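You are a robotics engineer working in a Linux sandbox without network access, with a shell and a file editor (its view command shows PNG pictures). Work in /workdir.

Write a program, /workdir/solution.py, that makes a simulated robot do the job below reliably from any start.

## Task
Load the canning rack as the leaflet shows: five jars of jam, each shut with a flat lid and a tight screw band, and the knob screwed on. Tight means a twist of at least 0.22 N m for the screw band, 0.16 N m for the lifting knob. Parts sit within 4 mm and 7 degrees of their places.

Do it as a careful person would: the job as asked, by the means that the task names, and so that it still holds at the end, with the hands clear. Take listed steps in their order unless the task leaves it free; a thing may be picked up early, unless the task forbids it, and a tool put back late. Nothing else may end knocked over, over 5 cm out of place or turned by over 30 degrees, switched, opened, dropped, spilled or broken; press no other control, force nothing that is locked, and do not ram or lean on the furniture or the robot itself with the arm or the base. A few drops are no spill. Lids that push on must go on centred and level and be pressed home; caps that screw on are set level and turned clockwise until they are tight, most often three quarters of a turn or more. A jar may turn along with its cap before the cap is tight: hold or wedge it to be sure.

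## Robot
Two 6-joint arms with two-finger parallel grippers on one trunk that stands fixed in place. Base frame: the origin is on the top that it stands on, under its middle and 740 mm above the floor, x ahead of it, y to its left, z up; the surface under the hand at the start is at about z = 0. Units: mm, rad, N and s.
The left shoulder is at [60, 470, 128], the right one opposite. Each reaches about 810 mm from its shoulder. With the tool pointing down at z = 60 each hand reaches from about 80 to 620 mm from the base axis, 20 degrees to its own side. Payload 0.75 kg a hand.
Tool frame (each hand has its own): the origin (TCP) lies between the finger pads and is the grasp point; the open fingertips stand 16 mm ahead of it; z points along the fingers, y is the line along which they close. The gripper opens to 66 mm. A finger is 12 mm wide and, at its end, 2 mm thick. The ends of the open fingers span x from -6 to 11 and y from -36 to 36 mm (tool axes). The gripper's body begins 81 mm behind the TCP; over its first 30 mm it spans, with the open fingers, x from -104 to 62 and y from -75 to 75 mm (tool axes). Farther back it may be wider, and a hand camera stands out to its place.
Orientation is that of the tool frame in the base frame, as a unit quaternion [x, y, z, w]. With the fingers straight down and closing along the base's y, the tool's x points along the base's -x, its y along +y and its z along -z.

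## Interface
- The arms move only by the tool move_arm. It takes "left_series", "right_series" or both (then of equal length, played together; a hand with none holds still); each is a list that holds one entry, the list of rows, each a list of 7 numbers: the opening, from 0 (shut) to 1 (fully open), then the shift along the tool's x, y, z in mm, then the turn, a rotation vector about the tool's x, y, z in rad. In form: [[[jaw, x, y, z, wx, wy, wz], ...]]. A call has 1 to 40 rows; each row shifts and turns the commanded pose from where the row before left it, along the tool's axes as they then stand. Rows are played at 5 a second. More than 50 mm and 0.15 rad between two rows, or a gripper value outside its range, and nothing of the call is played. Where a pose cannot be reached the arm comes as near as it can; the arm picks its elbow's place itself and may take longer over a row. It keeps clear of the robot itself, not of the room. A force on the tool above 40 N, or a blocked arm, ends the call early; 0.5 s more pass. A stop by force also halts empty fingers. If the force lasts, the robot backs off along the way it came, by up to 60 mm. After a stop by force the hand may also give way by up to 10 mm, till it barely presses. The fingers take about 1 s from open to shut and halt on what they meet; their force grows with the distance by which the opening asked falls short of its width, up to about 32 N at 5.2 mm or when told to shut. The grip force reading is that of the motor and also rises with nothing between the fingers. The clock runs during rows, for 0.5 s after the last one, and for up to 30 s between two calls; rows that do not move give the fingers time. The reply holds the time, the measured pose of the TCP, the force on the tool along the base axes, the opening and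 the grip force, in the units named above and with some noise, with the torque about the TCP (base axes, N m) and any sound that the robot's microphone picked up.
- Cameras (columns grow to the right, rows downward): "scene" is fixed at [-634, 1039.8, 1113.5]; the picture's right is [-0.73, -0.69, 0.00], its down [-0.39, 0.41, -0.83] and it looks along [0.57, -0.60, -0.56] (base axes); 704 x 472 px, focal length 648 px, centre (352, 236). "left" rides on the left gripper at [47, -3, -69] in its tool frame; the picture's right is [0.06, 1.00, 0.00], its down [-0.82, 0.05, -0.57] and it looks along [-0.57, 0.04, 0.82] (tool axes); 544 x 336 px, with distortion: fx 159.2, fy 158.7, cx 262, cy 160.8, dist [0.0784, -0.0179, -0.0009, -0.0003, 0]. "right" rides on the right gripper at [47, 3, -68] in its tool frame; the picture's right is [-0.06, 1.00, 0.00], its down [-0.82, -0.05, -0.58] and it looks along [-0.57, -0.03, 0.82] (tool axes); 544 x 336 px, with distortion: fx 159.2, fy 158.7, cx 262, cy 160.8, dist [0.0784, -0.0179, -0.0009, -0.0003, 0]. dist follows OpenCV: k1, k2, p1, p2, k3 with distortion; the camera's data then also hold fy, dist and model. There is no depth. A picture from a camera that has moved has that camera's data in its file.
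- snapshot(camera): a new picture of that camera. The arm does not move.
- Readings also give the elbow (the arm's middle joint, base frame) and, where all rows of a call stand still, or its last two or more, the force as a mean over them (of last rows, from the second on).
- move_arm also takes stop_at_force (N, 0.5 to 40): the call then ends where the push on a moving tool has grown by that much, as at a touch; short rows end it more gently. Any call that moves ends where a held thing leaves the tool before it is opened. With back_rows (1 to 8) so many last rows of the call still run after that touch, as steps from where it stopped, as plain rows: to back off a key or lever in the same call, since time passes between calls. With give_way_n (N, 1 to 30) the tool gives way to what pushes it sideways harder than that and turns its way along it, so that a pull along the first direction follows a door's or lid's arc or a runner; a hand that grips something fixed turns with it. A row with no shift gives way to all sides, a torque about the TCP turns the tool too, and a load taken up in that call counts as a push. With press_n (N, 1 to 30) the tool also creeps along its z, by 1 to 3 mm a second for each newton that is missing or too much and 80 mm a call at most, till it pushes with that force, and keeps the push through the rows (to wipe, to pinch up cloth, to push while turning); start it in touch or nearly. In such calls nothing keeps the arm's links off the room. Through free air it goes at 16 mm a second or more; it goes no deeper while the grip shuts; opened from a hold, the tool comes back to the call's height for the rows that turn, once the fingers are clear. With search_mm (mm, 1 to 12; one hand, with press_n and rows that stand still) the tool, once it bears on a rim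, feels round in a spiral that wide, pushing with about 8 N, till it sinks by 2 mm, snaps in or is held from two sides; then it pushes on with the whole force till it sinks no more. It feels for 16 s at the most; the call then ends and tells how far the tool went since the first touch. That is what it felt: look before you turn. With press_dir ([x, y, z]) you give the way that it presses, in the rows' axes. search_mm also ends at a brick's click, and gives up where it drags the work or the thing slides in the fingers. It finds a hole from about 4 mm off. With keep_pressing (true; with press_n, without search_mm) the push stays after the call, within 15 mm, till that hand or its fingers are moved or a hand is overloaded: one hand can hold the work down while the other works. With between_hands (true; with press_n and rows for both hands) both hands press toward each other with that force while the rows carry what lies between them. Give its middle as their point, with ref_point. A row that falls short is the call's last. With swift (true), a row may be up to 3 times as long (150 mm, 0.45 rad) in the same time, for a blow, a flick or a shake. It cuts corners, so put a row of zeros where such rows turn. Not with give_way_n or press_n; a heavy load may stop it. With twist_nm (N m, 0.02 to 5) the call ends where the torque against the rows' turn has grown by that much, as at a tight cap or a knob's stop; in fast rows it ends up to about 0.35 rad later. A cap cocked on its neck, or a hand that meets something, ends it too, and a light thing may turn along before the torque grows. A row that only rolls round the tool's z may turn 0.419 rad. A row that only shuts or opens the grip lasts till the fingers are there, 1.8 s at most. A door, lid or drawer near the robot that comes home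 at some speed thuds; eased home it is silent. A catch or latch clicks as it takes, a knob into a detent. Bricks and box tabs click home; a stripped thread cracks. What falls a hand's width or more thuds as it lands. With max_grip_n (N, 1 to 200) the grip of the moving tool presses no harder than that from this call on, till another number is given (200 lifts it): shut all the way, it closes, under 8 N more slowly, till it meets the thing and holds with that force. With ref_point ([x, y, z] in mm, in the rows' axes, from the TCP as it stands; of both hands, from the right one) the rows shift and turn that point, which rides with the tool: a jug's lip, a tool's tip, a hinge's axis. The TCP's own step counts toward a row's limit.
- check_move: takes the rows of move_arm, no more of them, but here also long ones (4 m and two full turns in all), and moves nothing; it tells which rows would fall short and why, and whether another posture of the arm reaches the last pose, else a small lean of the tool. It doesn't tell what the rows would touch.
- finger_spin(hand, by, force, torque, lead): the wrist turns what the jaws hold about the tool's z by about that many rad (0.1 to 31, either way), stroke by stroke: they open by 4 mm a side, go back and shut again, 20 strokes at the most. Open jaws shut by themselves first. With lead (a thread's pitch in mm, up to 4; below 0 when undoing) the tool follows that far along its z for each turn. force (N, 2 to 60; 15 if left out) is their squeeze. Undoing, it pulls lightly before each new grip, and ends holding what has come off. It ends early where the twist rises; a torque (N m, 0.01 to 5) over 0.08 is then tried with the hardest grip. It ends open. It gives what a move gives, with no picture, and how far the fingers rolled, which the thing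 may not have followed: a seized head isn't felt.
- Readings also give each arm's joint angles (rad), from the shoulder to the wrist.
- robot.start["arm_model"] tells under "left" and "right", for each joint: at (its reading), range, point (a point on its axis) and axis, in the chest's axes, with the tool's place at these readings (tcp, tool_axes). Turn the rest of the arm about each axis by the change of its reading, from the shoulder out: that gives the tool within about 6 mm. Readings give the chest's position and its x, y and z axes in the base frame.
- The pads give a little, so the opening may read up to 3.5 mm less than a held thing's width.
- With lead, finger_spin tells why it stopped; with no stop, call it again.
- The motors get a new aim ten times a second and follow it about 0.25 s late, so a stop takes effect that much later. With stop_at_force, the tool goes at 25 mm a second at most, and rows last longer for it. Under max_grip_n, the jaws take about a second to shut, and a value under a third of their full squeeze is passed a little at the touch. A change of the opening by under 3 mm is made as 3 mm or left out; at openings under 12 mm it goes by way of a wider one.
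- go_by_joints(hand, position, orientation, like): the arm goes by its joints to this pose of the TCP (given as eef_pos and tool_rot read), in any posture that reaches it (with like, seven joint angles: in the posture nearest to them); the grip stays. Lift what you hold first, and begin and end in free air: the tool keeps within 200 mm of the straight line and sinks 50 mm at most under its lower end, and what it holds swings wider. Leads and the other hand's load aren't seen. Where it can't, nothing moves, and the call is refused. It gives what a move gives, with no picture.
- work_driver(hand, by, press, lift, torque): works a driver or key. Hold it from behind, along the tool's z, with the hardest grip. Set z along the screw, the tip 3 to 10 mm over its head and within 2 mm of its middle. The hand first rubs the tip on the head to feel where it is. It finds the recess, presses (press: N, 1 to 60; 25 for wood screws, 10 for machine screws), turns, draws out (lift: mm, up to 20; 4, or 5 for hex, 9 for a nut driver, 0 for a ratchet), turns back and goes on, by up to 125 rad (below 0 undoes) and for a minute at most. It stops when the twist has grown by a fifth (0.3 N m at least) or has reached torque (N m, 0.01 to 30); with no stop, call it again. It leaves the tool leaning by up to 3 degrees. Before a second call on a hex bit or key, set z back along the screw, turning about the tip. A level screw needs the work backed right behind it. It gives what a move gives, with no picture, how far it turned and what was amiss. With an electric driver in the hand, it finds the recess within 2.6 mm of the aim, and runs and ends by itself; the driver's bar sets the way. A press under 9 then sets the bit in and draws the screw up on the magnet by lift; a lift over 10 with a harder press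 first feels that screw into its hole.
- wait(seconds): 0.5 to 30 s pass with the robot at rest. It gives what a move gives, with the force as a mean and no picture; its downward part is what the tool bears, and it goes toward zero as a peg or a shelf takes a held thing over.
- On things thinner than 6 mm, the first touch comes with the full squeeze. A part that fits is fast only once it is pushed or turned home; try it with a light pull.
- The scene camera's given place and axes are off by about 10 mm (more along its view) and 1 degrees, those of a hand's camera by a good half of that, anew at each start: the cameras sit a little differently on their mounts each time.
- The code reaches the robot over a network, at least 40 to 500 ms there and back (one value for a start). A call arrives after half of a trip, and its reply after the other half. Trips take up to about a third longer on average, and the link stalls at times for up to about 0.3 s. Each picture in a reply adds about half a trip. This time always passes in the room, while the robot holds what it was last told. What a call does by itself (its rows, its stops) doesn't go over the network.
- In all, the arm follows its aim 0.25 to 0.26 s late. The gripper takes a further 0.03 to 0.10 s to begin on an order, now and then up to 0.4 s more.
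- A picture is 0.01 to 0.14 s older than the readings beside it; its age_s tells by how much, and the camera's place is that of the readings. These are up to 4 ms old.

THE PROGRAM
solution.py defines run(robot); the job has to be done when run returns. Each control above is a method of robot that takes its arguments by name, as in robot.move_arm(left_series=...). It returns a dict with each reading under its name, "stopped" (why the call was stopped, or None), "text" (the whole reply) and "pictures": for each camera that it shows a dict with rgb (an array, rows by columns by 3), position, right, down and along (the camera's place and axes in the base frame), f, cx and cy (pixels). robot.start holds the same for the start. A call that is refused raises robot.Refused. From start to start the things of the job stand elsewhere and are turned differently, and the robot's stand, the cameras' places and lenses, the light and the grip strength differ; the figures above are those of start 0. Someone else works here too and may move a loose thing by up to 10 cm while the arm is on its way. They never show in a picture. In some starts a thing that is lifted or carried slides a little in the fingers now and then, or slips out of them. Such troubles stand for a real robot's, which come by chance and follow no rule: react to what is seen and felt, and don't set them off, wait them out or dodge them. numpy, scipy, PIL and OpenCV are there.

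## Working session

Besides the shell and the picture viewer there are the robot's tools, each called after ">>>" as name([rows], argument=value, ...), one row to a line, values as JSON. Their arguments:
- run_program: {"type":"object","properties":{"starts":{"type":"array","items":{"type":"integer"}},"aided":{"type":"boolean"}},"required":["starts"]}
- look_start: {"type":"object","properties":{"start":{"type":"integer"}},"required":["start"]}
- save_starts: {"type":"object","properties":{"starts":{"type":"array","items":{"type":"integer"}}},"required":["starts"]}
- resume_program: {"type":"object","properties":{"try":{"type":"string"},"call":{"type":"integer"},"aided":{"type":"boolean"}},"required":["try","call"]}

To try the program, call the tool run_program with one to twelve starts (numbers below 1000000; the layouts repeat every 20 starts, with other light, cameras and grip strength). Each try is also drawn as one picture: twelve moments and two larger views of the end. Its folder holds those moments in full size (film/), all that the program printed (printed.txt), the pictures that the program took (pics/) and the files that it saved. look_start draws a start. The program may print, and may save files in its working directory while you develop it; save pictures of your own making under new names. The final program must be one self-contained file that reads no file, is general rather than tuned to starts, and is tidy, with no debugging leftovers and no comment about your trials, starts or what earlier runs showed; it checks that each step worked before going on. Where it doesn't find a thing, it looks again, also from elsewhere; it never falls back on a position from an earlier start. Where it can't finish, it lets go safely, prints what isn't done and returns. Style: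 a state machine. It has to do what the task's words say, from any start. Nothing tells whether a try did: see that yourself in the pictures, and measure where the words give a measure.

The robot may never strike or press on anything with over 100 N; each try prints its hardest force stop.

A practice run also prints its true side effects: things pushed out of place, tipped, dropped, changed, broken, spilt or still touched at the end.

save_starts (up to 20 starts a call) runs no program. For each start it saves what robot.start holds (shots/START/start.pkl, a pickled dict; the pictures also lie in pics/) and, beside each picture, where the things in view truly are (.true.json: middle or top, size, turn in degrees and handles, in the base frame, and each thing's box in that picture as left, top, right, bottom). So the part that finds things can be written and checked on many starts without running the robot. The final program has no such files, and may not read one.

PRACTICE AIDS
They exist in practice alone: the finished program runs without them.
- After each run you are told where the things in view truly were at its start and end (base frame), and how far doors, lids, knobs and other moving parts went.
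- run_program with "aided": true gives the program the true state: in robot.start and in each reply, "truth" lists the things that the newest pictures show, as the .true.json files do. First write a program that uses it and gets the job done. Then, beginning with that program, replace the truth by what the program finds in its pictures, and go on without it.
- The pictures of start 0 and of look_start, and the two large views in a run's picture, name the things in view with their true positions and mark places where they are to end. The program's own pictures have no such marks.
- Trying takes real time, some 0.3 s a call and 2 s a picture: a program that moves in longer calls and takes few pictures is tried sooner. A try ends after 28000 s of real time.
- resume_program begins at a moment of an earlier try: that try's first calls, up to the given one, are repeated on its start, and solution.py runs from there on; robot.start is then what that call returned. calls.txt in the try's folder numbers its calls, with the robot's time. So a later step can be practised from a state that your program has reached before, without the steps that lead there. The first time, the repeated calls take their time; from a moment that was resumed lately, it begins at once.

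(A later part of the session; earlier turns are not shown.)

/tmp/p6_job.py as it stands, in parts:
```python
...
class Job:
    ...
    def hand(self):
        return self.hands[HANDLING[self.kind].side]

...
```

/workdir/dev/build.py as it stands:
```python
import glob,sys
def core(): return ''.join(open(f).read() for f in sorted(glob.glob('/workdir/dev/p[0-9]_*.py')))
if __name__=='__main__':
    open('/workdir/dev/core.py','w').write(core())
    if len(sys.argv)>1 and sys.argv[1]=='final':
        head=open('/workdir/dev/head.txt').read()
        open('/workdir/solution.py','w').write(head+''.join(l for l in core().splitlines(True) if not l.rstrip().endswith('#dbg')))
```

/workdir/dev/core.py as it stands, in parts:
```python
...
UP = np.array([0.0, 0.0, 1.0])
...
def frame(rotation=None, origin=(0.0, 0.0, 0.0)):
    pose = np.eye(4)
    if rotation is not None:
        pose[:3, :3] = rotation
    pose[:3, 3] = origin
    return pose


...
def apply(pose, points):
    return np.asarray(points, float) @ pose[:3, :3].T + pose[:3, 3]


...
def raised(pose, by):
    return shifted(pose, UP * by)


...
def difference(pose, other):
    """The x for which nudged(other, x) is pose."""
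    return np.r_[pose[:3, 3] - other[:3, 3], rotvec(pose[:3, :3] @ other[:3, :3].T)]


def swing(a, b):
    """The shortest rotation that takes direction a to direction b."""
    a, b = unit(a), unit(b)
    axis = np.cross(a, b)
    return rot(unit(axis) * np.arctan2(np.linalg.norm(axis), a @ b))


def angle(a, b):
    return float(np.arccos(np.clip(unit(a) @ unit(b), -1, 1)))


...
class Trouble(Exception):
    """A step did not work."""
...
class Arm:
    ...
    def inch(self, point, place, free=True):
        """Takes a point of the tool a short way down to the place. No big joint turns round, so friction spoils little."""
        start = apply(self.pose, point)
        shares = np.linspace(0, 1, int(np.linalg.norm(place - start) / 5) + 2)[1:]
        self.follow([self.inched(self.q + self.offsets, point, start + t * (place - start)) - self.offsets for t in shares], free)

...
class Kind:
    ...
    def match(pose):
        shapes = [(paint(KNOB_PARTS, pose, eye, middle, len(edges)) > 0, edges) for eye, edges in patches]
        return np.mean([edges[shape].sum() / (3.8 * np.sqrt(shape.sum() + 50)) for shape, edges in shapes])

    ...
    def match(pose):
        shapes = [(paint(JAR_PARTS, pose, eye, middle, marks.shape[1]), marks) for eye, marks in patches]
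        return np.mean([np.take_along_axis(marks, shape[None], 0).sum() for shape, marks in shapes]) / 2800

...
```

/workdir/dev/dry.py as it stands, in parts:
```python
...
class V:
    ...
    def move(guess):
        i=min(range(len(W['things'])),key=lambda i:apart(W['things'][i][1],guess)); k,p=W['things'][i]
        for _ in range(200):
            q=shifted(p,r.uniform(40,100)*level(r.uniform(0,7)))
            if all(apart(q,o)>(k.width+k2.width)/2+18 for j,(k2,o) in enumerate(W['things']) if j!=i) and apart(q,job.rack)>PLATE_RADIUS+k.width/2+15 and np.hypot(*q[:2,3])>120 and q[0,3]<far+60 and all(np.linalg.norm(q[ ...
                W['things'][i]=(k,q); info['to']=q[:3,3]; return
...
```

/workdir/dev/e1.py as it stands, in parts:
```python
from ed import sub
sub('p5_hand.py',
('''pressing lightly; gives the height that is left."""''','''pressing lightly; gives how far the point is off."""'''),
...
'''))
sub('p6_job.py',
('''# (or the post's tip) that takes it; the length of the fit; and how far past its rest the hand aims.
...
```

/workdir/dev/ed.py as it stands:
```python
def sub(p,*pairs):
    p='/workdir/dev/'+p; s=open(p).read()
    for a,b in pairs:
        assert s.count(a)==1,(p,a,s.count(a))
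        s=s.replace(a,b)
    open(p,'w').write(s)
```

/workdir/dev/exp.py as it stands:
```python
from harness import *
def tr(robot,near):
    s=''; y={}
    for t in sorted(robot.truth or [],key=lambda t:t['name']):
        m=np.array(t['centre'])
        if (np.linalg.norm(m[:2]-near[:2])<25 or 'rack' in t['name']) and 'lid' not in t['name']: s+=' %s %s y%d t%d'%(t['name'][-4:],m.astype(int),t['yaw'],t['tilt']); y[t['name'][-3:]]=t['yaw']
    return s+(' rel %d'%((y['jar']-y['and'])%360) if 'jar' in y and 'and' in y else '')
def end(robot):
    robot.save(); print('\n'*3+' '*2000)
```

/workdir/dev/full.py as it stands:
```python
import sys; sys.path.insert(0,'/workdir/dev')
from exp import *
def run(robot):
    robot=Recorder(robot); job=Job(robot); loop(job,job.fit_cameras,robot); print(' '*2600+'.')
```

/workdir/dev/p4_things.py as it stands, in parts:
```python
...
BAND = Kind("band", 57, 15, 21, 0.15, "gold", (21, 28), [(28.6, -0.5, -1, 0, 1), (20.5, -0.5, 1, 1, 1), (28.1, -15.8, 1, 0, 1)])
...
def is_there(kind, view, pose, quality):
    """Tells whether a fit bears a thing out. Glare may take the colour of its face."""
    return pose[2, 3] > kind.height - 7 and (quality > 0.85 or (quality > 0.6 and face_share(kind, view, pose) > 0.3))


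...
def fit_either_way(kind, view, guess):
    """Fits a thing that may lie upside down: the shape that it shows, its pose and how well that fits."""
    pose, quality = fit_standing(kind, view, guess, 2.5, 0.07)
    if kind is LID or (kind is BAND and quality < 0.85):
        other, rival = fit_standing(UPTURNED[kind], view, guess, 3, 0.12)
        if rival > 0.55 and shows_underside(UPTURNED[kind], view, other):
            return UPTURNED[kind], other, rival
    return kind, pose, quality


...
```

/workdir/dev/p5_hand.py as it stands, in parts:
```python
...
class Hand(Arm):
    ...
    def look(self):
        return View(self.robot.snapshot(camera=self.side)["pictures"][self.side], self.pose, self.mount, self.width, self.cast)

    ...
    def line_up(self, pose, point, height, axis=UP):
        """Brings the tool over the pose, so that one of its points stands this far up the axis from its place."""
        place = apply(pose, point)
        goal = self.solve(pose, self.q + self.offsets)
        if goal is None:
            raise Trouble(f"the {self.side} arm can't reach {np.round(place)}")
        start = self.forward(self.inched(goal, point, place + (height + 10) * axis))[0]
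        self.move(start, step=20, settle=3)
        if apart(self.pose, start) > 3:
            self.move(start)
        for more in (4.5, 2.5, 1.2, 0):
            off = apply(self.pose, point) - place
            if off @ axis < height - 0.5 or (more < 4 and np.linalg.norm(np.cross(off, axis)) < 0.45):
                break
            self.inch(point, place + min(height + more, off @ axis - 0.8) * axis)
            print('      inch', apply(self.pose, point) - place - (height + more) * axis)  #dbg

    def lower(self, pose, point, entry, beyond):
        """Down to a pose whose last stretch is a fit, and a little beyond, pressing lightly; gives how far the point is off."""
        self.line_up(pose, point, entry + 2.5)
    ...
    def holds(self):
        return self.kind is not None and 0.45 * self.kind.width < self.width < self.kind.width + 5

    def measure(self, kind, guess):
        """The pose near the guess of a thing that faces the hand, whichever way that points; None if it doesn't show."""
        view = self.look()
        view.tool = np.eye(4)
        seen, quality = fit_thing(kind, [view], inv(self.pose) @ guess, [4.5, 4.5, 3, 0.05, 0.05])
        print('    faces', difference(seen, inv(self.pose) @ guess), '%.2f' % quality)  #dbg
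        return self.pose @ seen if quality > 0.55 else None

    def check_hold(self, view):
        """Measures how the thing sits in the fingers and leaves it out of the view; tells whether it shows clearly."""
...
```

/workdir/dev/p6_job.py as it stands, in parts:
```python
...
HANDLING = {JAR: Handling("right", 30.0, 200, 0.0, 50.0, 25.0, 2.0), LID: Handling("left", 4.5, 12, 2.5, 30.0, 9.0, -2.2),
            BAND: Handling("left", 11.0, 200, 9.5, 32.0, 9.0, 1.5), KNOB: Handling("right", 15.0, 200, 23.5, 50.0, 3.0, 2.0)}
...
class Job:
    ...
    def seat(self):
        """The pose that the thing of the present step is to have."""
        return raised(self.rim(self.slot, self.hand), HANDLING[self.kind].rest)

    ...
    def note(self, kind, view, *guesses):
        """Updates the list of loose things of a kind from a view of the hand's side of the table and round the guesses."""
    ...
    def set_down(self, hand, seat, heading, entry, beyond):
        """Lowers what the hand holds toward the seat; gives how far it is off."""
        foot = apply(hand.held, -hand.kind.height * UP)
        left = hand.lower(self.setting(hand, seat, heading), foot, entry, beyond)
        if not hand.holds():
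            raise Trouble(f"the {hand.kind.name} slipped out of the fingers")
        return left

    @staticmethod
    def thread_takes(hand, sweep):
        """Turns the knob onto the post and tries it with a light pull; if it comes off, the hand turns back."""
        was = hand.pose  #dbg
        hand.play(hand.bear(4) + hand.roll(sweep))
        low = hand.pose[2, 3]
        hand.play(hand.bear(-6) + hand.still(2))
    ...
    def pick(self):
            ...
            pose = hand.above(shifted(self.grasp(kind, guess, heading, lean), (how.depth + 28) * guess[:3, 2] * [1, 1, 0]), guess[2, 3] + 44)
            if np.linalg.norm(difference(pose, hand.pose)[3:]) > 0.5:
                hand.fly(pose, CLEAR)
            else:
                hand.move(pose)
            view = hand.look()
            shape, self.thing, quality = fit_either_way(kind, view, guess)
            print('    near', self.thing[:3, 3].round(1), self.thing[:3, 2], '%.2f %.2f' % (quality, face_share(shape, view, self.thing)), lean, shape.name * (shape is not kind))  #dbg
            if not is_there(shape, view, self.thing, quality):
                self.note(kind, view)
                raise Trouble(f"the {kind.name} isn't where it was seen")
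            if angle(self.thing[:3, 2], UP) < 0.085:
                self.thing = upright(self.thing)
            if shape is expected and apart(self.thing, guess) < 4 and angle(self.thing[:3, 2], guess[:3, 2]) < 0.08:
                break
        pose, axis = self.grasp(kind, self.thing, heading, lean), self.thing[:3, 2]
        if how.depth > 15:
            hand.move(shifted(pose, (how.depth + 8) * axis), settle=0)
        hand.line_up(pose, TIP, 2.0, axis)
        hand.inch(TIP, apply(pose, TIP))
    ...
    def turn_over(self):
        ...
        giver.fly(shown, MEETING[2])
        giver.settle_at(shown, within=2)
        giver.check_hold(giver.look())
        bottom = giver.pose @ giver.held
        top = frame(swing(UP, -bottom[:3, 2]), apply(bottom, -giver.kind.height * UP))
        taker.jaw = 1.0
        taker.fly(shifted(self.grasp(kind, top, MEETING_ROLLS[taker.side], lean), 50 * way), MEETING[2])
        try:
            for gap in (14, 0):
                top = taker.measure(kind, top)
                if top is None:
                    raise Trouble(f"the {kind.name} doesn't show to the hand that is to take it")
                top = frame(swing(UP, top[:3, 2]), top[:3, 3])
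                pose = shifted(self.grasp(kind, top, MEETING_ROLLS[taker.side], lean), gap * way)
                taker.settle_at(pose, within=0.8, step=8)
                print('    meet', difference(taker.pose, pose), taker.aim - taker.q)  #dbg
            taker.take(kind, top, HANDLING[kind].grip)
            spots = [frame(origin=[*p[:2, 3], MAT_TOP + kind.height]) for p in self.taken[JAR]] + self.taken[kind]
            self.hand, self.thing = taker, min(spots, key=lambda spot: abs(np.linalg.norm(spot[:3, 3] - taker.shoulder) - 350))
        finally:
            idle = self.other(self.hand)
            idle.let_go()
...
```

```bash
cd /workdir; python3 - <<'E'
import glob,re,numpy as np
Z=[]
for f in glob.glob('runs/03[47]_*/printed.txt')+glob.glob('runs/041_*/printed.txt'):
    st=''
    for l in open(f):
        if l.startswith('['): st=l.strip()
        m=re.match(r'\s+inch \[(.*)\]',l)
        if m:
            z=float(m[1].split()[2]); Z.append(z)
            if z>2.4: print(f[5:17],st,l.strip())
print(len(Z),np.percentile(Z,[50,90,99,99.9]))
E
python3 dev/pics.py runs/041_start145 486-490 2 1.2 2>&1 | tail -1; cat dev/pics.py; ls runs/041_start145/pics | wc -l
```

```text
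037_start222 [456] centre_lid band 3 t=732 inch [-0.22  1.71  2.55]
037_start231 [375] place band 1 t=706 inch [ 0.94 -2.29  2.84]
041_start141 [402] pick lid 1 t=729 inch [-0.32 -0.69  2.94]
041_start141 [402] pick lid 1 t=729 inch [-0.35 -0.73  4.16]
041_start141 [402] pick lid 1 t=729 inch [-0.25 -1.32  5.51]
041_start143 [512] place lid 2 t=866 inch [-0.21  0.01  3.84]
041_start145 [445] pick lid 2 t=748 inch [ 1.27 -0.18  3.38]
041_start145 [445] pick lid 2 t=748 inch [ 1.85 -1.51  4.68]
041_start145 [445] pick lid 2 t=748 inch [ 1.98 -1.89  6.01]
041_start145 [487] pick lid 2 t=826 inch [ 0.96 -1.97  4.31]
041_start145 [487] pick lid 2 t=826 inch [ 1.21 -2.3   6.32]
041_start145 [487] pick lid 2 t=826 inch [ 1.45 -2.42  7.69]
3090 [-0.62     0.51     1.6466   5.43613]
FileNotFoundError: [Errno 2] No such file or directory: '/workdir/runs/runs/041_start145/rec.stream'
"""pics.py dir from to [cols] [scale]: sheet of the snapshots"""
import sys; sys.path.insert(0,'/workdir/dev')
from rec import *; from sheet import sheet
d=sys.argv[1]; R=[tuple(map(int,r.split('-'))) for r in sys.argv[2].split(',')]; ims=[];lab=[]
for n,k,r in read_log('/workdir/runs/'+d)[1:]:
    if n=='snapshot' and any(a<=k['n']<=b for a,b in R): ims.append(r['pictures'][k['camera']]['rgb']); lab.append('%d %s'%(k['n'],k['tag']))
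sheet(ims,'/workdir/v/a.png',int(sys.argv[3]) if len(sys.argv)>3 else 3,float(sys.argv[4]) if len(sys.argv)>4 else 1.0,labels=lab)
394
```

```bash
cd /workdir; python3 dev/pics.py 041_start145 486-490,446-449 2 1.0
```

```text
(no output)
```

View /workdir/v/a.png

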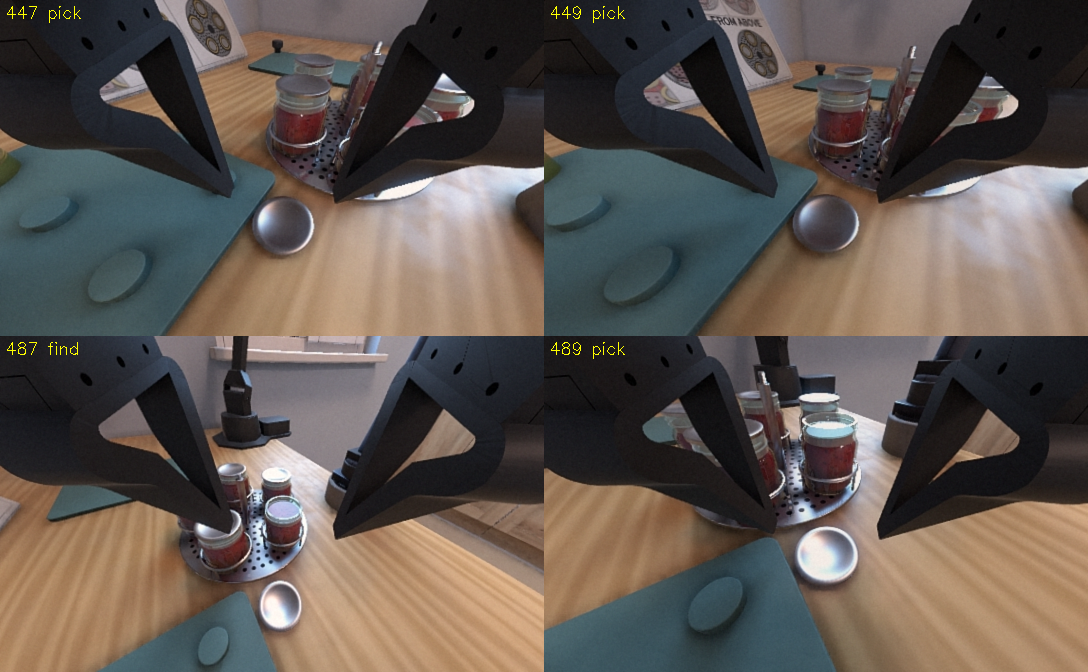

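```bash
cd /workdir; cat > /tmp/e.py <<'E'
import sys; sys.path.insert(0,'/workdir/dev')
from ed import sub
sub('p5_hand.py',
('''            self.inch(point, place + min(height + more, off @ axis - 0.8) * axis)
            print('      inch', apply(self.pose, point) - place - (height + more) * axis)  #dbg
''','''            self.inch(point, place + min(height + more, off @ axis - 0.8) * axis)
            print('      inch', apply(self.pose, point) - place - (height + more) * axis)  #dbg
            if (apply(self.pose, point) - place) @ axis > height + more + 4:
                raise Trouble(f"the {self.side} hand meets something above {np.round(place)}")
'''),
('''    def measure(self, kind, guess):
        """The pose near the guess of a thing that faces the hand, whichever way that points; None if it doesn't show."""
''','''    def measure(self, kind, guess, spread):
        """The pose near the guess of a thing that faces the hand, whichever way that points, and how well it fits."""
'''),
('''[4.5, 4.5, 3, 0.05, 0.05])''','''[spread, spread, spread / 2 + 0.3, 0.025, 0.025])'''),
('''        return self.pose @ seen if quality > 0.55 else None
''','''        return self.pose @ seen, quality
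'''))
sub('p6_job.py',
('''            for gap in (14, 0):
                top = taker.measure(kind, top)
                if top is None:
                    raise Trouble(f"the {kind.name} doesn't show to the hand that is to take it")
                top = frame(swing(UP, top[:3, 2]), top[:3, 3])
''','''            for gap, spread in ((14, 4.0), (0, 1.5)):
                seen, quality = taker.measure(kind, top, spread)
                if quality < 0.45:
                    raise Trouble(f"the {kind.name} doesn't show to the hand that is to take it")
                top = frame(swing(UP, seen[:3, 2]), seen[:3, 3])
'''),
('''            if not is_there(shape, view, self.thing, quality):
                self.note(kind, view)
                raise Trouble(f"the {kind.name} isn't where it was seen")
''','''            if shape is kind and not is_there(kind, view, self.thing, quality):
                self.note(kind, view)
                raise Trouble(f"the {kind.name} isn't where it was seen")
            self.thing = raised(self.thing, max(0.0, shape.height - self.thing[2, 3]))
'''),
('''        if not hand.holds():
            raise Trouble("the band slipped out of the fingers")
        if (apply(hand.pose, foot) - place)[2] > 6:
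            hand.move(raised(hand.pose, 18), step=10)
            self.resume = self.centre_lid
            raise Trouble("the band doesn't go over the lid")
        hand.inch(foot, place - HANDLING[BAND].beyond * UP, free=False)
        print('      down 0', apply(hand.pose, foot) - place)  #dbg
        import copy as _c; _h = _c.copy(hand); _h.check_hold(hand.look()); print('      sits', difference(_h.pose @ _h.held, seat)[:5], '%.2f' % _h.sureness)  #dbg
''','''        if (apply(hand.pose, foot) - place)[2] < 6:
            hand.inch(foot, place - HANDLING[BAND].beyond * UP, free=False)
        hand.check_hold(hand.look())
        band = hand.pose @ hand.held
        print('      sits', band[:3, 3] - seat[:3, 3], apply(hand.pose, foot) - place, '%.2f %.2f' % (angle(band[:3, 2], UP), hand.sureness))  #dbg
        if band[2, 3] > seat[2, 3] + 5 or angle(band[:3, 2], UP) > 0.14:
            hand.move(raised(hand.pose, 18), step=10)
            self.resume = self.centre_lid
            raise Trouble("the band doesn't go over the lid")
'''))
sub('p4_things.py',('''        if rival > 0.55 and''','''        if rival > 0.5 and'''))
E
python3 /tmp/e.py; python3 dev/build.py; grep -h "down 0" runs/037_*/printed.txt | tr -d '[]' | awk '{print $NF}' | sort -n | tail -8 | tr '\n' ' '; grep -n "entry\|beyond" dev/p6_job.py | cut -c1-160
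```

```text
1.75 1.81 1.89 2.17 2.21 2.44 2.53 2.79 16:Handling = namedtuple("Handling", "side depth grip rest hover entry beyond")
301:    def set_down(self, hand, seat, heading, entry, beyond):
304:        left = hand.lower(self.setting(hand, seat, heading), foot, entry, beyond)
709:            *aside, left = self.set_down(hand, shifted(self.seat, [*nudge, 0]), heading, how.entry, how.beyond) + [*nudge, 0]
714:            if kind is not KNOB and left < 4.0 - how.beyond and (kind is not LID or np.hypot(*aside) < 1.8):
717:            hand.move(raised(hand.pose, how.entry + 18 - left), step=10)
742:            hand.inch(foot, place - HANDLING[BAND].beyond * UP, free=False)
957:                self.set_down(hand, self.thing, heading, 8, HANDLING[self.kind].beyond)
```

```bash
cd /workdir; (timeout 550 python3 dev/dry.py 1200 40 > /tmp/d1.txt 2>&1 &) ; timeout 550 python3 dev/dry.py 1240 40 > /tmp/d2.txt 2>&1; sleep 10; cut -c1-200 /tmp/d1.txt /tmp/d2.txt | tail; cp dev/full.py solution.py
```

```text
40 of 40 75 s
40 of 40 77 s
```

>>> run_program(starts=[237,238,239,244,246,247,249,250,251,253,254,256])

```text
start 237: the program ran to its end; ended at 1464 s after 776 calls; force stops 0; side effects: none; picture: runs/042_start237/film.png
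truly, at the start (base frame, mm): canning rack middle [399.0, -15.0, 50.0], turned -91.0 degrees; canning jar middle [239.0, -174.0, 41.0], turned 29.0 degrees; flat lid middle [291.0, 157.0, 19.0], turned 90.0 degrees; canning jar middle [357.0, -208.0, 41.0], turned 86.0 degrees; flat lid middle [375.0, 157.0, 19.0], turned 90.0 degrees; canning jar middle [457.0, -219.0, 41.0], turned 90.0 degrees; flat lid middle [459.0, 157.0, 19.0], turned 90.0 degrees; canning jar middle [242.0, -343.0, 38.0], turned -175.0 degrees; flat lid middle [291.0, 239.0, 19.0], turned 90.0 degrees; canning jar middle [351.0, -294.0, 41.0], turned 86.0 degrees; flat lid middle [375.0, 239.0, 19.0], turned 90.0 degrees; screw band middle [291.0, 321.0, 16.0], turned 90.0 degrees; screw band middle [375.0, 321.0, 16.0], turned 90.0 degrees; screw band middle [468.0, 231.0, 16.0], turned -20.0 degrees; screw band middle [466.0, 437.0, 16.0], turned 26.0 degrees; screw band middle [267.0, 444.0, 13.0], turned 147.0 degrees
truly, at the end (base frame, mm): canning rack middle [202.0, -42.0, 50.0], turned -114.0 degrees; canning jar middle [249.0, 8.0, 39.0], turned -87.0 degrees; flat lid middle [195.0, -110.0, 72.0], turned -89.0 degrees; canning jar middle [167.0, 17.0, 39.0], turned 5.0 degrees; flat lid middle [266.0, -69.0, 72.0], turned -65.0 degrees; canning jar middle [134.0, -54.0, 39.0], turned -37.0 degrees; flat lid middle [167.0, 17.0, 72.0], turned -54.0 degrees; canning jar middle [196.0, -110.0, 39.0], turned 98.0 degrees; flat lid middle [135.0, -54.0, 72.0], turned -99.0 degrees; canning jar middle [266.0, -69.0, 39.0], turned 21.0 degrees; flat lid middle [249.0, 8.0, 72.0], turned -56.0 degrees; screw band middle [196.0, -110.0, 69.0], turned 159.0 degrees; screw band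 middle [266.0, -69.0, 69.0], turned 175.0 degrees; screw band middle [249.0, 8.0, 69.0], turned 83.0 degrees; screw band middle [134.0, -54.0, 69.0], turned 88.0 degrees; screw band middle [167.0, 17.0, 69.0], turned -165.0 degrees
                                                                                                                                                                                                                                                                                                                                                                                                                                                                                                                                                                                                                                                                                                                                                                                                                                                                                                                                                                                                                                                                                                                                                                                                                                                                                                                                                                                                                                                                                                                                                                                                                                                                                                                                                                                                                                                                                                                                                                                                                                                                                                                                                                                                                                                       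                                                                                                                                                                                                                                                                                                                                           .

start 238: the program ran to its end; ended at 1359 s after 772 calls; force stops 0; side effects: none; picture: runs/042_start238/film.png
truly, at the start (base frame, mm): canning rack middle [325.0, -65.0, 50.0], turned -90.0 degrees; canning jar middle [211.0, -259.0, 41.0], turned -133.0 degrees; flat lid middle [253.0, 99.0, 19.0], turned 94.0 degrees; canning jar middle [299.0, -218.0, 41.0], turned 113.0 degrees; flat lid middle [337.0, 105.0, 19.0], turned 94.0 degrees; canning jar middle [439.0, -308.0, 41.0], turned -71.0 degrees; flat lid middle [421.0, 110.0, 19.0], turned 94.0 degrees; canning jar middle [230.0, -348.0, 41.0], turned 93.0 degrees; flat lid middle [248.0, 181.0, 19.0], turned 94.0 degrees; canning jar middle [335.0, -357.0, 41.0], turned -94.0 degrees; flat lid middle [332.0, 186.0, 19.0], turned 94.0 degrees; screw band middle [243.0, 263.0, 16.0], turned 94.0 degrees; screw band middle [331.0, 288.0, 16.0], turned 174.0 degrees; screw band middle [465.0, 251.0, 13.0], turned 171.0 degrees; screw band middle [238.0, 345.0, 16.0], turned 94.0 degrees; screw band middle [415.0, 367.0, 16.0], turned -95.0 degrees
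truly, at the end (base frame, mm): canning rack middle [203.0, -61.0, 50.0], turned -116.0 degrees; canning jar middle [171.0, -1.0, 39.0], turned 172.0 degrees; flat lid middle [196.0, -129.0, 72.0], turned -27.0 degrees; canning jar middle [252.0, -12.0, 39.0], turned 8.0 degrees; flat lid middle [267.0, -91.0, 72.0], turned -54.0 degrees; canning jar middle [196.0, -130.0, 39.0], turned -142.0 degrees; flat lid middle [170.0, -1.0, 72.0], turned -73.0 degrees; canning jar middle [267.0, -91.0, 39.0], turned 32.0 degrees; flat lid middle [252.0, -13.0, 72.0], turned -19.0 degrees; canning jar middle [135.0, -73.0, 39.0], turned 166.0 degrees; flat lid middle [135.0, -73.0, 72.0], turned -52.0 degrees; screw band middle [196.0, -130.0, 69.0], turned -133.0 degrees; screw band middle [267.0, -91.0, 69.0], turned -85.0 degrees; screw band middle [171.0, -1.0, 69.0], turned -91.0 degrees; screw band middle [135.0, -73.0, 69.0], turned -170.0 degrees; screw band middle [252.0, -12.0, 69.0], turned 26.0 degrees
                                                                                                                                                                                                                                                                                                                                                                                                                                                                                                                                                                                                                                                                                                                                                                                                                                                                                                                                                                                                                                                                                                                                                                                                                                                                                                                                                                                                                                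                                                                                                                                                                                                                                                                                                                                                                                                                                                                                                                                                                                                                                                                                                                                                                                                                                                                                                                                                                                                                                                                                                                                                                  .

start 239: the program ran to its end; ended at 1705 s after 826 calls; force stops 0; side effects: none; picture: runs/042_start239/film.png
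truly, at the start (base frame, mm): canning rack middle [313.0, -58.0, 50.0], turned -90.0 degrees; canning jar middle [234.0, -230.0, 41.0], turned 33.0 degrees; flat lid middle [247.0, 109.0, 19.0], turned 94.0 degrees; canning jar middle [312.0, -258.0, 41.0], turned 81.0 degrees; flat lid middle [331.0, 114.0, 19.0], turned 94.0 degrees; canning jar middle [397.0, -271.0, 41.0], turned 81.0 degrees; flat lid middle [415.0, 119.0, 19.0], turned 94.0 degrees; canning jar middle [196.0, -362.0, 41.0], turned 104.0 degrees; flat lid middle [242.0, 190.0, 19.0], turned 94.0 degrees; canning jar middle [346.0, -386.0, 41.0], turned -14.0 degrees; flat lid middle [326.0, 196.0, 19.0], turned 94.0 degrees; screw band middle [237.0, 272.0, 16.0], turned 94.0 degrees; screw band middle [320.0, 277.0, 16.0], turned 94.0 degrees; screw band middle [451.0, 234.0, 15.0], turned 57.0 degrees; screw band middle [230.0, 380.0, 16.0], turned -177.0 degrees; screw band middle [315.0, 359.0, 16.0], turned 94.0 degrees
truly, at the end (base frame, mm): canning rack middle [201.0, -59.0, 50.0], turned -118.0 degrees; canning jar middle [250.0, -12.0, 39.0], turned -54.0 degrees; flat lid middle [191.0, -127.0, 72.0], turned -35.0 degrees; canning jar middle [171.0, 2.0, 39.0], turned 54.0 degrees; flat lid middle [264.0, -92.0, 72.0], turned -61.0 degrees; canning jar middle [264.0, -91.0, 39.0], turned 36.0 degrees; flat lid middle [171.0, 1.0, 72.0], turned -64.0 degrees; canning jar middle [132.0, -69.0, 39.0], turned -24.0 degrees; flat lid middle [132.0, -69.0, 72.0], turned -60.0 degrees; canning jar middle [190.0, -127.0, 39.0], turned -82.0 degrees; flat lid middle [250.0, -12.0, 72.0], turned -67.0 degrees; screw band middle [190.0, -127.0, 69.0], turned -133.0 degrees; screw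 band middle [264.0, -91.0, 69.0], turned -178.0 degrees; screw band middle [132.0, -69.0, 69.0], turned 137.0 degrees; screw band middle [171.0, 2.0, 69.0], turned -71.0 degrees; screw band middle [250.0, -12.0, 69.0], turned 176.0 degrees
                                                                                                                                                                                                                                                                                                                                                                                                                                                                                                                                                                                                                                                                                                                                                                                                                                                                                                                                                                                                                                                                                                                                                                                                                                                                                                                                                                                                                                                                                                                                                                                                                                                                                                                                                                                                                                                                                                                                                                                                                                                                                                                                                                                                                                               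                                                                                                                                                                                                                                                                                                                                                   .

start 244: the program ran to its end; ended at 1898 s after 988 calls; force stops 0; side effects: none; picture: runs/042_start244/film.png
truly, at the start (base frame, mm): canning rack middle [338.0, -25.0, 50.0], turned -84.0 degrees; canning jar middle [186.0, -191.0, 39.0], turned 78.0 degrees; flat lid middle [240.0, 156.0, 19.0], turned 92.0 degrees; canning jar middle [323.0, -209.0, 41.0], turned 86.0 degrees; flat lid middle [324.0, 159.0, 19.0], turned 92.0 degrees; canning jar middle [409.0, -215.0, 41.0], turned 86.0 degrees; flat lid middle [408.0, 162.0, 19.0], turned 92.0 degrees; canning jar middle [258.0, -348.0, 38.0], turned 12.0 degrees; flat lid middle [237.0, 237.0, 19.0], turned 92.0 degrees; canning jar middle [355.0, -313.0, 41.0], turned 136.0 degrees; flat lid middle [321.0, 241.0, 19.0], turned 92.0 degrees; screw band middle [234.0, 319.0, 16.0], turned 92.0 degrees; screw band middle [318.0, 323.0, 16.0], turned 92.0 degrees; screw band middle [406.0, 282.0, 16.0], turned 123.0 degrees; screw band middle [225.0, 447.0, 14.0], turned -83.0 degrees; screw band middle [319.0, 451.0, 14.0], turned -28.0 degrees
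truly, at the end (base frame, mm): canning rack middle [191.0, -54.0, 50.0], turned -124.0 degrees; canning jar middle [246.0, -12.0, 39.0], turned -58.0 degrees; flat lid middle [246.0, -12.0, 72.0], turned -65.0 degrees; canning jar middle [168.0, 9.0, 39.0], turned 54.0 degrees; flat lid middle [174.0, -120.0, 72.0], turned -98.0 degrees; canning jar middle [250.0, -94.0, 39.0], turned -3.0 degrees; flat lid middle [167.0, 9.0, 72.0], turned -78.0 degrees; canning jar middle [174.0, -120.0, 39.0], turned -38.0 degrees; flat lid middle [124.0, -56.0, 72.0], turned -77.0 degrees; canning jar middle [123.0, -56.0, 39.0], turned -3.0 degrees; flat lid middle [249.0, -93.0, 72.0], turned -79.0 degrees; screw band middle [174.0, -120.0, 69.0], turned -134.0 degrees; screw band middle [250.0, -94.0, 69.0], turned -180.0 degrees; screw band middle [123.0, -56.0, 69.0], turned -150.0 degrees; screw band middle [246.0, -12.0, 69.0], turned 14.0 degrees; screw band middle [168.0, 9.0, 69.0], turned -16.0 degrees
                                                                                                                                                                                                                                                                                                                                                                                                                                                                                                                                                                                                                                                                                                                                                                                                                                                                                                                                                                                                                                                                                                                                                                                                                                                                                                                                                                                                                                   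                                                                                                                                                                                                                                                                                                                                                                                                                                                                                                                                                                                                                                                                                                                                                                                                                                                                                                                                                                                                                                                                                                                                                               .

start 246: the program ran to its end; ended at 1508 s after 852 calls; force stops 0; side effects: none; picture: runs/042_start246/film.png
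truly, at the start (base frame, mm): canning rack middle [375.0, -65.0, 50.0], turned -90.0 degrees; canning jar middle [292.0, -241.0, 41.0], turned 78.0 degrees; flat lid middle [286.0, 103.0, 19.0], turned 91.0 degrees; canning jar middle [376.0, -259.0, 41.0], turned 78.0 degrees; flat lid middle [370.0, 104.0, 19.0], turned 91.0 degrees; canning jar middle [461.0, -276.0, 41.0], turned 78.0 degrees; flat lid middle [454.0, 105.0, 19.0], turned 91.0 degrees; canning jar middle [275.0, -325.0, 41.0], turned 78.0 degrees; flat lid middle [285.0, 185.0, 19.0], turned 91.0 degrees; canning jar middle [359.0, -343.0, 41.0], turned 78.0 degrees; flat lid middle [369.0, 186.0, 19.0], turned 91.0 degrees; screw band middle [285.0, 267.0, 16.0], turned 91.0 degrees; screw band middle [459.0, 180.0, 16.0], turned 157.0 degrees; screw band middle [443.0, 263.0, 16.0], turned 11.0 degrees; screw band middle [312.0, 339.0, 16.0], turned 4.0 degrees; screw band middle [396.0, 364.0, 16.0], turned -24.0 degrees
truly, at the end (base frame, mm): canning rack middle [209.0, -57.0, 50.0], turned -119.0 degrees; canning jar middle [260.0, -12.0, 39.0], turned -12.0 degrees; flat lid middle [139.0, -65.0, 72.0], turned -54.0 degrees; canning jar middle [180.0, 4.0, 39.0], turned -90.0 degrees; flat lid middle [260.0, -12.0, 72.0], turned -49.0 degrees; canning jar middle [196.0, -126.0, 39.0], turned 3.0 degrees; flat lid middle [180.0, 4.0, 72.0], turned -74.0 degrees; canning jar middle [268.0, -92.0, 39.0], turned 29.0 degrees; flat lid middle [197.0, -126.0, 72.0], turned -43.0 degrees; canning jar middle [140.0, -64.0, 39.0], turned -10.0 degrees; flat lid middle [268.0, -92.0, 72.0], turned -70.0 degrees; screw band middle [196.0, -126.0, 69.0], turned -109.0 degrees; screw band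 middle [140.0, -64.0, 69.0], turned -101.0 degrees; screw band middle [268.0, -92.0, 69.0], turned 87.0 degrees; screw band middle [260.0, -12.0, 69.0], turned 98.0 degrees; screw band middle [180.0, 4.0, 69.0], turned 54.0 degrees
                                                                                                                                                                                                                                                                                                                                                                                                                                                                                                                                                                                                                                                                                                                                                                                                                                                                                                                                                                                                                                                                                                                                                                                                                                                                                                                                                                                                                                                                                                                                                                                                                                                                                                                                                                                                                                                                                                                                                                                                                                                                                                                                                                                                                                                       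                                                                                                                                                                                                                                                                                                                                           .

start 247: the program ran to its end; ended at 1679 s after 834 calls; force stops 0; side effects: none; picture: runs/042_start247/film.png
truly, at the start (base frame, mm): canning rack middle [325.0, -65.0, 50.0], turned -90.0 degrees; canning jar middle [233.0, -224.0, 41.0], turned 124.0 degrees; flat lid middle [238.0, 107.0, 19.0], turned 88.0 degrees; canning jar middle [335.0, -242.0, 41.0], turned 92.0 degrees; flat lid middle [322.0, 104.0, 19.0], turned 88.0 degrees; canning jar middle [446.0, -219.0, 41.0], turned 176.0 degrees; flat lid middle [406.0, 100.0, 19.0], turned 88.0 degrees; canning jar middle [199.0, -365.0, 38.0], turned -142.0 degrees; flat lid middle [242.0, 189.0, 19.0], turned 88.0 degrees; canning jar middle [384.0, -366.0, 41.0], turned 69.0 degrees; flat lid middle [326.0, 186.0, 19.0], turned 88.0 degrees; screw band middle [245.0, 271.0, 16.0], turned 88.0 degrees; screw band middle [329.0, 268.0, 16.0], turned 88.0 degrees; screw band middle [413.0, 279.0, 16.0], turned -151.0 degrees; screw band middle [218.0, 394.0, 12.0], turned -47.0 degrees; screw band middle [337.0, 390.0, 15.0], turned 128.0 degrees
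truly, at the end (base frame, mm): canning rack middle [208.0, -50.0, 50.0], turned -115.0 degrees; canning jar middle [255.0, -1.0, 39.0], turned 4.0 degrees; flat lid middle [201.0, -119.0, 72.0], turned -79.0 degrees; canning jar middle [175.0, 10.0, 39.0], turned 52.0 degrees; flat lid middle [272.0, -80.0, 72.0], turned -54.0 degrees; canning jar middle [272.0, -80.0, 39.0], turned 92.0 degrees; flat lid middle [255.0, -1.0, 72.0], turned -66.0 degrees; canning jar middle [141.0, -63.0, 39.0], turned -95.0 degrees; flat lid middle [141.0, -63.0, 72.0], turned -68.0 degrees; canning jar middle [201.0, -119.0, 39.0], turned 1.0 degrees; flat lid middle [175.0, 10.0, 72.0], turned -63.0 degrees; screw band middle [201.0, -119.0, 69.0], turned 176.0 degrees; screw band middle [272.0, -80.0, 69.0], turned 146.0 degrees; screw band middle [141.0, -63.0, 69.0], turned -57.0 degrees; screw band middle [175.0, 10.0, 69.0], turned 38.0 degrees; screw band middle [255.0, -1.0, 69.0], turned -103.0 degrees
                                                                                                                                                                                                                                                                                                                                                                                                                                                                                                                                                                                                                                                                                                                                                                                                                                                                                                                                                                                                                                                                                                                                                                                                                                                                                                                                                                                                                                        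                                                                                                                                                                                                                                                                                                                                                                                                                                                                                                                                                                                                                                                                                                                                                                                                                                                                                                                                                                                                                                                                                                                                                          .

start 249: the program ran to its end; ended at 1499 s after 774 calls; force stops 0; side effects: none; picture: runs/042_start249/film.png
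truly, at the start (base frame, mm): canning rack middle [369.0, -68.0, 50.0], turned -95.0 degrees; canning jar middle [295.0, -250.0, 41.0], turned 90.0 degrees; flat lid middle [286.0, 101.0, 19.0], turned 89.0 degrees; canning jar middle [381.0, -250.0, 41.0], turned 90.0 degrees; flat lid middle [370.0, 99.0, 19.0], turned 89.0 degrees; canning jar middle [471.0, -278.0, 41.0], turned 61.0 degrees; flat lid middle [454.0, 98.0, 19.0], turned 89.0 degrees; canning jar middle [295.0, -336.0, 41.0], turned 90.0 degrees; flat lid middle [288.0, 183.0, 19.0], turned 89.0 degrees; canning jar middle [378.0, -369.0, 41.0], turned 32.0 degrees; flat lid middle [372.0, 181.0, 19.0], turned 89.0 degrees; screw band middle [289.0, 292.0, 16.0], turned 167.0 degrees; screw band middle [373.0, 263.0, 16.0], turned 89.0 degrees; screw band middle [482.0, 281.0, 16.0], turned -173.0 degrees; screw band middle [237.0, 399.0, 12.0], turned -10.0 degrees; screw band middle [482.0, 369.0, 14.0], turned -47.0 degrees
truly, at the end (base frame, mm): canning rack middle [202.0, -45.0, 50.0], turned -119.0 degrees; canning jar middle [254.0, 0.0, 39.0], turned -15.0 degrees; flat lid middle [134.0, -53.0, 72.0], turned -42.0 degrees; canning jar middle [175.0, 17.0, 39.0], turned 24.0 degrees; flat lid middle [254.0, 0.0, 72.0], turned -59.0 degrees; canning jar middle [134.0, -53.0, 39.0], turned -27.0 degrees; flat lid middle [175.0, 17.0, 72.0], turned -76.0 degrees; canning jar middle [264.0, -79.0, 39.0], turned 45.0 degrees; flat lid middle [190.0, -113.0, 72.0], turned -71.0 degrees; canning jar middle [190.0, -113.0, 39.0], turned -41.0 degrees; flat lid middle [264.0, -79.0, 72.0], turned -71.0 degrees; screw band middle [190.0, -113.0, 69.0], turned -120.0 degrees; screw band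 middle [264.0, -79.0, 69.0], turned -176.0 degrees; screw band middle [134.0, -53.0, 69.0], turned -72.0 degrees; screw band middle [175.0, 17.0, 69.0], turned 80.0 degrees; screw band middle [254.0, 0.0, 69.0], turned 46.0 degrees
                                                                                                                                                                                                                                                                                                                                                                                                                                                                                                                                                                                                                                                                                                                                                                                                                                                                                                                                                                                                                                                                                                                                                                                                                                                                                                                                                                                                                                                                                                                                                                                                                                                                                                                                                                                                                                                                                                                                                                                                                                                                                                                                                                                                                                                       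                                                                                                                                                                                                                                                                                                                                           .

start 250: the program ran to its end; ended at 1370 s after 810 calls; force stops 0; side effects: none; picture: runs/042_start250/film.png
truly, at the start (base frame, mm): canning rack middle [394.0, -55.0, 50.0], turned -90.0 degrees; canning jar middle [274.0, -243.0, 41.0], turned 90.0 degrees; flat lid middle [286.0, 110.0, 19.0], turned 88.0 degrees; canning jar middle [360.0, -243.0, 41.0], turned 90.0 degrees; flat lid middle [370.0, 106.0, 19.0], turned 88.0 degrees; canning jar middle [446.0, -242.0, 41.0], turned 90.0 degrees; flat lid middle [454.0, 103.0, 19.0], turned 88.0 degrees; canning jar middle [242.0, -345.0, 41.0], turned 140.0 degrees; flat lid middle [289.0, 192.0, 19.0], turned 88.0 degrees; canning jar middle [397.0, -329.0, 41.0], turned -122.0 degrees; flat lid middle [373.0, 188.0, 19.0], turned 88.0 degrees; screw band middle [292.0, 273.0, 16.0], turned 88.0 degrees; screw band middle [413.0, 267.0, 16.0], turned 29.0 degrees; screw band middle [509.0, 212.0, 13.0], turned -56.0 degrees; screw band middle [280.0, 365.0, 16.0], turned -82.0 degrees; screw band middle [442.0, 392.0, 15.0], turned 14.0 degrees
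truly, at the end (base frame, mm): canning rack middle [212.0, -50.0, 50.0], turned -116.0 degrees; canning jar middle [260.0, -2.0, 39.0], turned -11.0 degrees; flat lid middle [202.0, -118.0, 72.0], turned -88.0 degrees; canning jar middle [178.0, 10.0, 39.0], turned 41.0 degrees; flat lid middle [273.0, -80.0, 72.0], turned -65.0 degrees; canning jar middle [273.0, -80.0, 39.0], turned 9.0 degrees; flat lid middle [178.0, 9.0, 72.0], turned -78.0 degrees; canning jar middle [142.0, -62.0, 39.0], turned 25.0 degrees; flat lid middle [260.0, -1.0, 72.0], turned -61.0 degrees; canning jar middle [202.0, -119.0, 39.0], turned 159.0 degrees; flat lid middle [142.0, -62.0, 72.0], turned -76.0 degrees; screw band middle [202.0, -119.0, 69.0], turned -152.0 degrees; screw band middle [273.0, -80.0, 69.0], turned 122.0 degrees; screw band middle [142.0, -62.0, 69.0], turned 37.0 degrees; screw band middle [260.0, -2.0, 69.0], turned 11.0 degrees; screw band middle [178.0, 10.0, 69.0], turned 86.0 degrees
                                                                                                                                                                                                                                                                                                                                                                                                                                                                                                                                                                                                                                                                                                                                                                                                                                                                                                                                                                                                                                                                                                                                                                                                                                                                                                                                                                                                                                         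                                                                                                                                                                                                                                                                                                                                                                                                                                                                                                                                                                                                                                                                                                                                                                                                                                                                                                                                                                                                                                                                                                                                                         .

start 251: the program ran to its end; ended at 1550 s after 781 calls; force stops 0; side effects: none; picture: runs/042_start251/film.png
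truly, at the start (base frame, mm): canning rack middle [256.0, -8.0, 50.0], turned -176.0 degrees; canning jar middle [224.0, -229.0, 41.0], turned 98.0 degrees; flat lid middle [241.0, 157.0, 19.0], turned 90.0 degrees; canning jar middle [309.0, -216.0, 41.0], turned 98.0 degrees; flat lid middle [325.0, 157.0, 19.0], turned 90.0 degrees; canning jar middle [415.0, -242.0, 41.0], turned 44.0 degrees; flat lid middle [409.0, 157.0, 19.0], turned 90.0 degrees; canning jar middle [203.0, -331.0, 41.0], turned 158.0 degrees; flat lid middle [241.0, 239.0, 19.0], turned 90.0 degrees; canning jar middle [333.0, -353.0, 39.0], turned -73.0 degrees; flat lid middle [325.0, 239.0, 19.0], turned 90.0 degrees; screw band middle [241.0, 321.0, 16.0], turned 90.0 degrees; screw band middle [325.0, 321.0, 16.0], turned 90.0 degrees; screw band middle [429.0, 357.0, 16.0], turned -105.0 degrees; screw band middle [241.0, 403.0, 16.0], turned 90.0 degrees; screw band middle [325.0, 403.0, 16.0], turned 90.0 degrees
truly, at the end (base frame, mm): canning rack middle [211.0, -45.0, 50.0], turned 171.0 degrees; canning jar middle [260.0, 2.0, 39.0], turned -8.0 degrees; flat lid middle [199.0, -114.0, 72.0], turned -75.0 degrees; canning jar middle [181.0, 16.0, 39.0], turned 53.0 degrees; flat lid middle [272.0, -76.0, 72.0], turned -63.0 degrees; canning jar middle [273.0, -76.0, 39.0], turned -16.0 degrees; flat lid middle [142.0, -56.0, 72.0], turned -72.0 degrees; canning jar middle [200.0, -114.0, 39.0], turned -25.0 degrees; flat lid middle [181.0, 16.0, 72.0], turned -68.0 degrees; canning jar middle [142.0, -56.0, 39.0], turned -173.0 degrees; flat lid middle [261.0, 1.0, 72.0], turned -40.0 degrees; screw band middle [200.0, -114.0, 69.0], turned -149.0 degrees; screw band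 middle [273.0, -76.0, 69.0], turned -166.0 degrees; screw band middle [260.0, 2.0, 69.0], turned 4.0 degrees; screw band middle [142.0, -56.0, 69.0], turned 162.0 degrees; screw band middle [181.0, 16.0, 69.0], turned 170.0 degrees
                                                                                                                                                                                                                                                                                                                                                                                                                                                                                                                                                                                                                                                                                                                                                                                                                                                                                                                                                                                                                                                                                                                                                                                                                                                                                                                                                                                                                                                                                                                                                                                                                                                                                                                                                                                                                                                                                                                                                                                                                                                                                                                                                                                                                                                       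                                                                                                                                                                                                                                                                                                                                           .

start 253: the program ran to its end; ended at 1352 s after 785 calls; force stops 0; side effects: none; picture: runs/042_start253/film.png
truly, at the start (base frame, mm): canning rack middle [383.0, -65.0, 50.0], turned -93.0 degrees; canning jar middle [292.0, -277.0, 41.0], turned -146.0 degrees; flat lid middle [295.0, 102.0, 19.0], turned 95.0 degrees; canning jar middle [393.0, -266.0, 41.0], turned 81.0 degrees; flat lid middle [378.0, 109.0, 19.0], turned 95.0 degrees; canning jar middle [478.0, -279.0, 41.0], turned 81.0 degrees; flat lid middle [462.0, 116.0, 19.0], turned 95.0 degrees; canning jar middle [243.0, -385.0, 38.0], turned 46.0 degrees; flat lid middle [288.0, 184.0, 19.0], turned 95.0 degrees; canning jar middle [380.0, -351.0, 41.0], turned 81.0 degrees; flat lid middle [372.0, 191.0, 19.0], turned 95.0 degrees; screw band middle [474.0, 197.0, 16.0], turned -50.0 degrees; screw band middle [310.0, 272.0, 16.0], turned 168.0 degrees; screw band middle [473.0, 297.0, 16.0], turned -120.0 degrees; screw band middle [282.0, 377.0, 16.0], turned -171.0 degrees; screw band middle [435.0, 404.0, 14.0], turned 140.0 degrees
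truly, at the end (base frame, mm): canning rack middle [206.0, -35.0, 50.0], turned -113.0 degrees; canning jar middle [251.0, 17.0, 39.0], turned 109.0 degrees; flat lid middle [268.0, -61.0, 72.0], turned -36.0 degrees; canning jar middle [169.0, 25.0, 39.0], turned -99.0 degrees; flat lid middle [138.0, -49.0, 72.0], turned -71.0 degrees; canning jar middle [198.0, -103.0, 39.0], turned 10.0 degrees; flat lid middle [169.0, 25.0, 72.0], turned -49.0 degrees; canning jar middle [268.0, -61.0, 39.0], turned -1.0 degrees; flat lid middle [198.0, -104.0, 72.0], turned -36.0 degrees; canning jar middle [138.0, -49.0, 39.0], turned -16.0 degrees; flat lid middle [251.0, 16.0, 72.0], turned -62.0 degrees; screw band middle [169.0, 25.0, 69.0], turned 61.0 degrees; screw band middle [268.0, -61.0, 69.0], turned -133.0 degrees; screw band middle [251.0, 17.0, 69.0], turned -16.0 degrees; screw band middle [198.0, -103.0, 69.0], turned -62.0 degrees; screw band middle [138.0, -49.0, 69.0], turned -136.0 degrees
                                                                                                                                                                                                                                                                                                                                                                                                                                                                                                                                                                                                                                                                                                                                                                                                                                                                                                                                                                                                                                                                                                                                                                                                                                                                                                                                                                                                                                   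                                                                                                                                                                                                                                                                                                                                                                                                                                                                                                                                                                                                                                                                                                                                                                                                                                                                                                                                                                                                                                                                                                                                                               .

start 254: the program ran to its end; ended at 1509 s after 793 calls; force stops 0; side effects: none; picture: runs/042_start254/film.png
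truly, at the start (base frame, mm): canning rack middle [261.0, -72.0, 50.0], turned -97.0 degrees; canning jar middle [116.0, -250.0, 37.0], turned 138.0 degrees; flat lid middle [200.0, 102.0, 19.0], turned 89.0 degrees; canning jar middle [262.0, -251.0, 41.0], turned 90.0 degrees; flat lid middle [284.0, 99.0, 19.0], turned 89.0 degrees; canning jar middle [348.0, -251.0, 41.0], turned 90.0 degrees; flat lid middle [368.0, 97.0, 19.0], turned 89.0 degrees; canning jar middle [177.0, -338.0, 41.0], turned 90.0 degrees; flat lid middle [202.0, 183.0, 19.0], turned 89.0 degrees; canning jar middle [263.0, -337.0, 41.0], turned 90.0 degrees; flat lid middle [286.0, 181.0, 19.0], turned 89.0 degrees; screw band middle [205.0, 255.0, 16.0], turned -85.0 degrees; screw band middle [288.0, 263.0, 16.0], turned 89.0 degrees; screw band middle [395.0, 278.0, 16.0], turned 82.0 degrees; screw band middle [206.0, 347.0, 16.0], turned 89.0 degrees; screw band middle [362.0, 386.0, 14.0], turned -45.0 degrees
truly, at the end (base frame, mm): canning rack middle [201.0, -59.0, 50.0], turned -114.0 degrees; canning jar middle [132.0, -73.0, 39.0], turned -7.0 degrees; flat lid middle [194.0, -127.0, 72.0], turned -71.0 degrees; canning jar middle [246.0, -8.0, 39.0], turned -18.0 degrees; flat lid middle [262.0, -87.0, 72.0], turned -52.0 degrees; canning jar middle [167.0, 1.0, 39.0], turned 47.0 degrees; flat lid middle [167.0, 1.0, 72.0], turned -46.0 degrees; canning jar middle [262.0, -87.0, 39.0], turned 65.0 degrees; flat lid middle [247.0, -8.0, 72.0], turned -56.0 degrees; canning jar middle [194.0, -128.0, 39.0], turned -19.0 degrees; flat lid middle [132.0, -73.0, 72.0], turned -62.0 degrees; screw band middle [194.0, -128.0, 69.0], turned 23.0 degrees; screw band middle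 [262.0, -87.0, 69.0], turned -161.0 degrees; screw band middle [132.0, -73.0, 69.0], turned -170.0 degrees; screw band middle [246.0, -8.0, 69.0], turned -175.0 degrees; screw band middle [167.0, 1.0, 69.0], turned 38.0 degrees
                                                                                                                                                                                                                                                                                                                                                                                                                                                                                                                                                                                                                                                                                                                                                                                                                                                                                                                                                                                                                                                                                                                                                                                                                                                                                                                                                                                                                                                                                                                                                                                                                                                                                                                                                                                                                                                                                                                                                                                                                                                                                                                                                                                                                                                           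                                                                                                                                                                                                                                                                                                                                       .

start 256: the program ran to its end; ended at 1414 s after 804 calls; force stops 0; side effects: none; picture: runs/042_start256/film.png
truly, at the start (base frame, mm): canning rack middle [226.0, -37.0, 50.0], turned 0.0 degrees; canning jar middle [444.0, -346.0, 37.0], turned -34.0 degrees; flat lid middle [233.0, 164.0, 19.0], turned 83.0 degrees; canning jar middle [315.0, -211.0, 41.0], turned 96.0 degrees; flat lid middle [316.0, 153.0, 19.0], turned 83.0 degrees; canning jar middle [400.0, -203.0, 41.0], turned 96.0 degrees; flat lid middle [399.0, 142.0, 19.0], turned 83.0 degrees; canning jar middle [237.0, -305.0, 41.0], turned 96.0 degrees; flat lid middle [243.0, 245.0, 19.0], turned 83.0 degrees; canning jar middle [354.0, -311.0, 41.0], turned 0.0 degrees; flat lid middle [327.0, 234.0, 19.0], turned 83.0 degrees; screw band middle [264.0, 343.0, 16.0], turned -59.0 degrees; screw band middle [350.0, 348.0, 16.0], turned -6.0 degrees; screw band middle [425.0, 238.0, 16.0], turned 178.0 degrees; screw band middle [345.0, 439.0, 15.0], turned 132.0 degrees; screw band middle [444.0, 376.0, 16.0], turned 173.0 degrees
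truly, at the end (base frame, mm): canning rack middle [207.0, -49.0, 50.0], turned 27.0 degrees; canning jar middle [198.0, -118.0, 39.0], turned -108.0 degrees; flat lid middle [198.0, -118.0, 72.0], turned -47.0 degrees; canning jar middle [256.0, -1.0, 39.0], turned 8.0 degrees; flat lid middle [269.0, -81.0, 72.0], turned -74.0 degrees; canning jar middle [175.0, 12.0, 39.0], turned 33.0 degrees; flat lid middle [174.0, 12.0, 72.0], turned -87.0 degrees; canning jar middle [268.0, -81.0, 39.0], turned 25.0 degrees; flat lid middle [137.0, -60.0, 72.0], turned -59.0 degrees; canning jar middle [138.0, -61.0, 39.0], turned -118.0 degrees; flat lid middle [256.0, -2.0, 72.0], turned -61.0 degrees; screw band middle [198.0, -118.0, 69.0], turned 6.0 degrees; screw band middle [268.0, -81.0, 69.0], turned 65.0 degrees; screw band middle [138.0, -61.0, 69.0], turned -90.0 degrees; screw band middle [175.0, 12.0, 69.0], turned -168.0 degrees; screw band middle [256.0, -1.0, 69.0], turned -61.0 degrees
                                                                                                                                                                                                                                                                                                                                                                                                                                                                                                                                                                                                                                                                                                                                                                                                                                                                                                                                                                                                                                                                                                                                                                                                                                                                                                                                                                                                                                        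                                                                                                                                                                                                                                                                                                                                                                                                                                                                                                                                                                                                                                                                                                                                                                                                                                                                                                                                                                                                                                                                                                                                                          .
```

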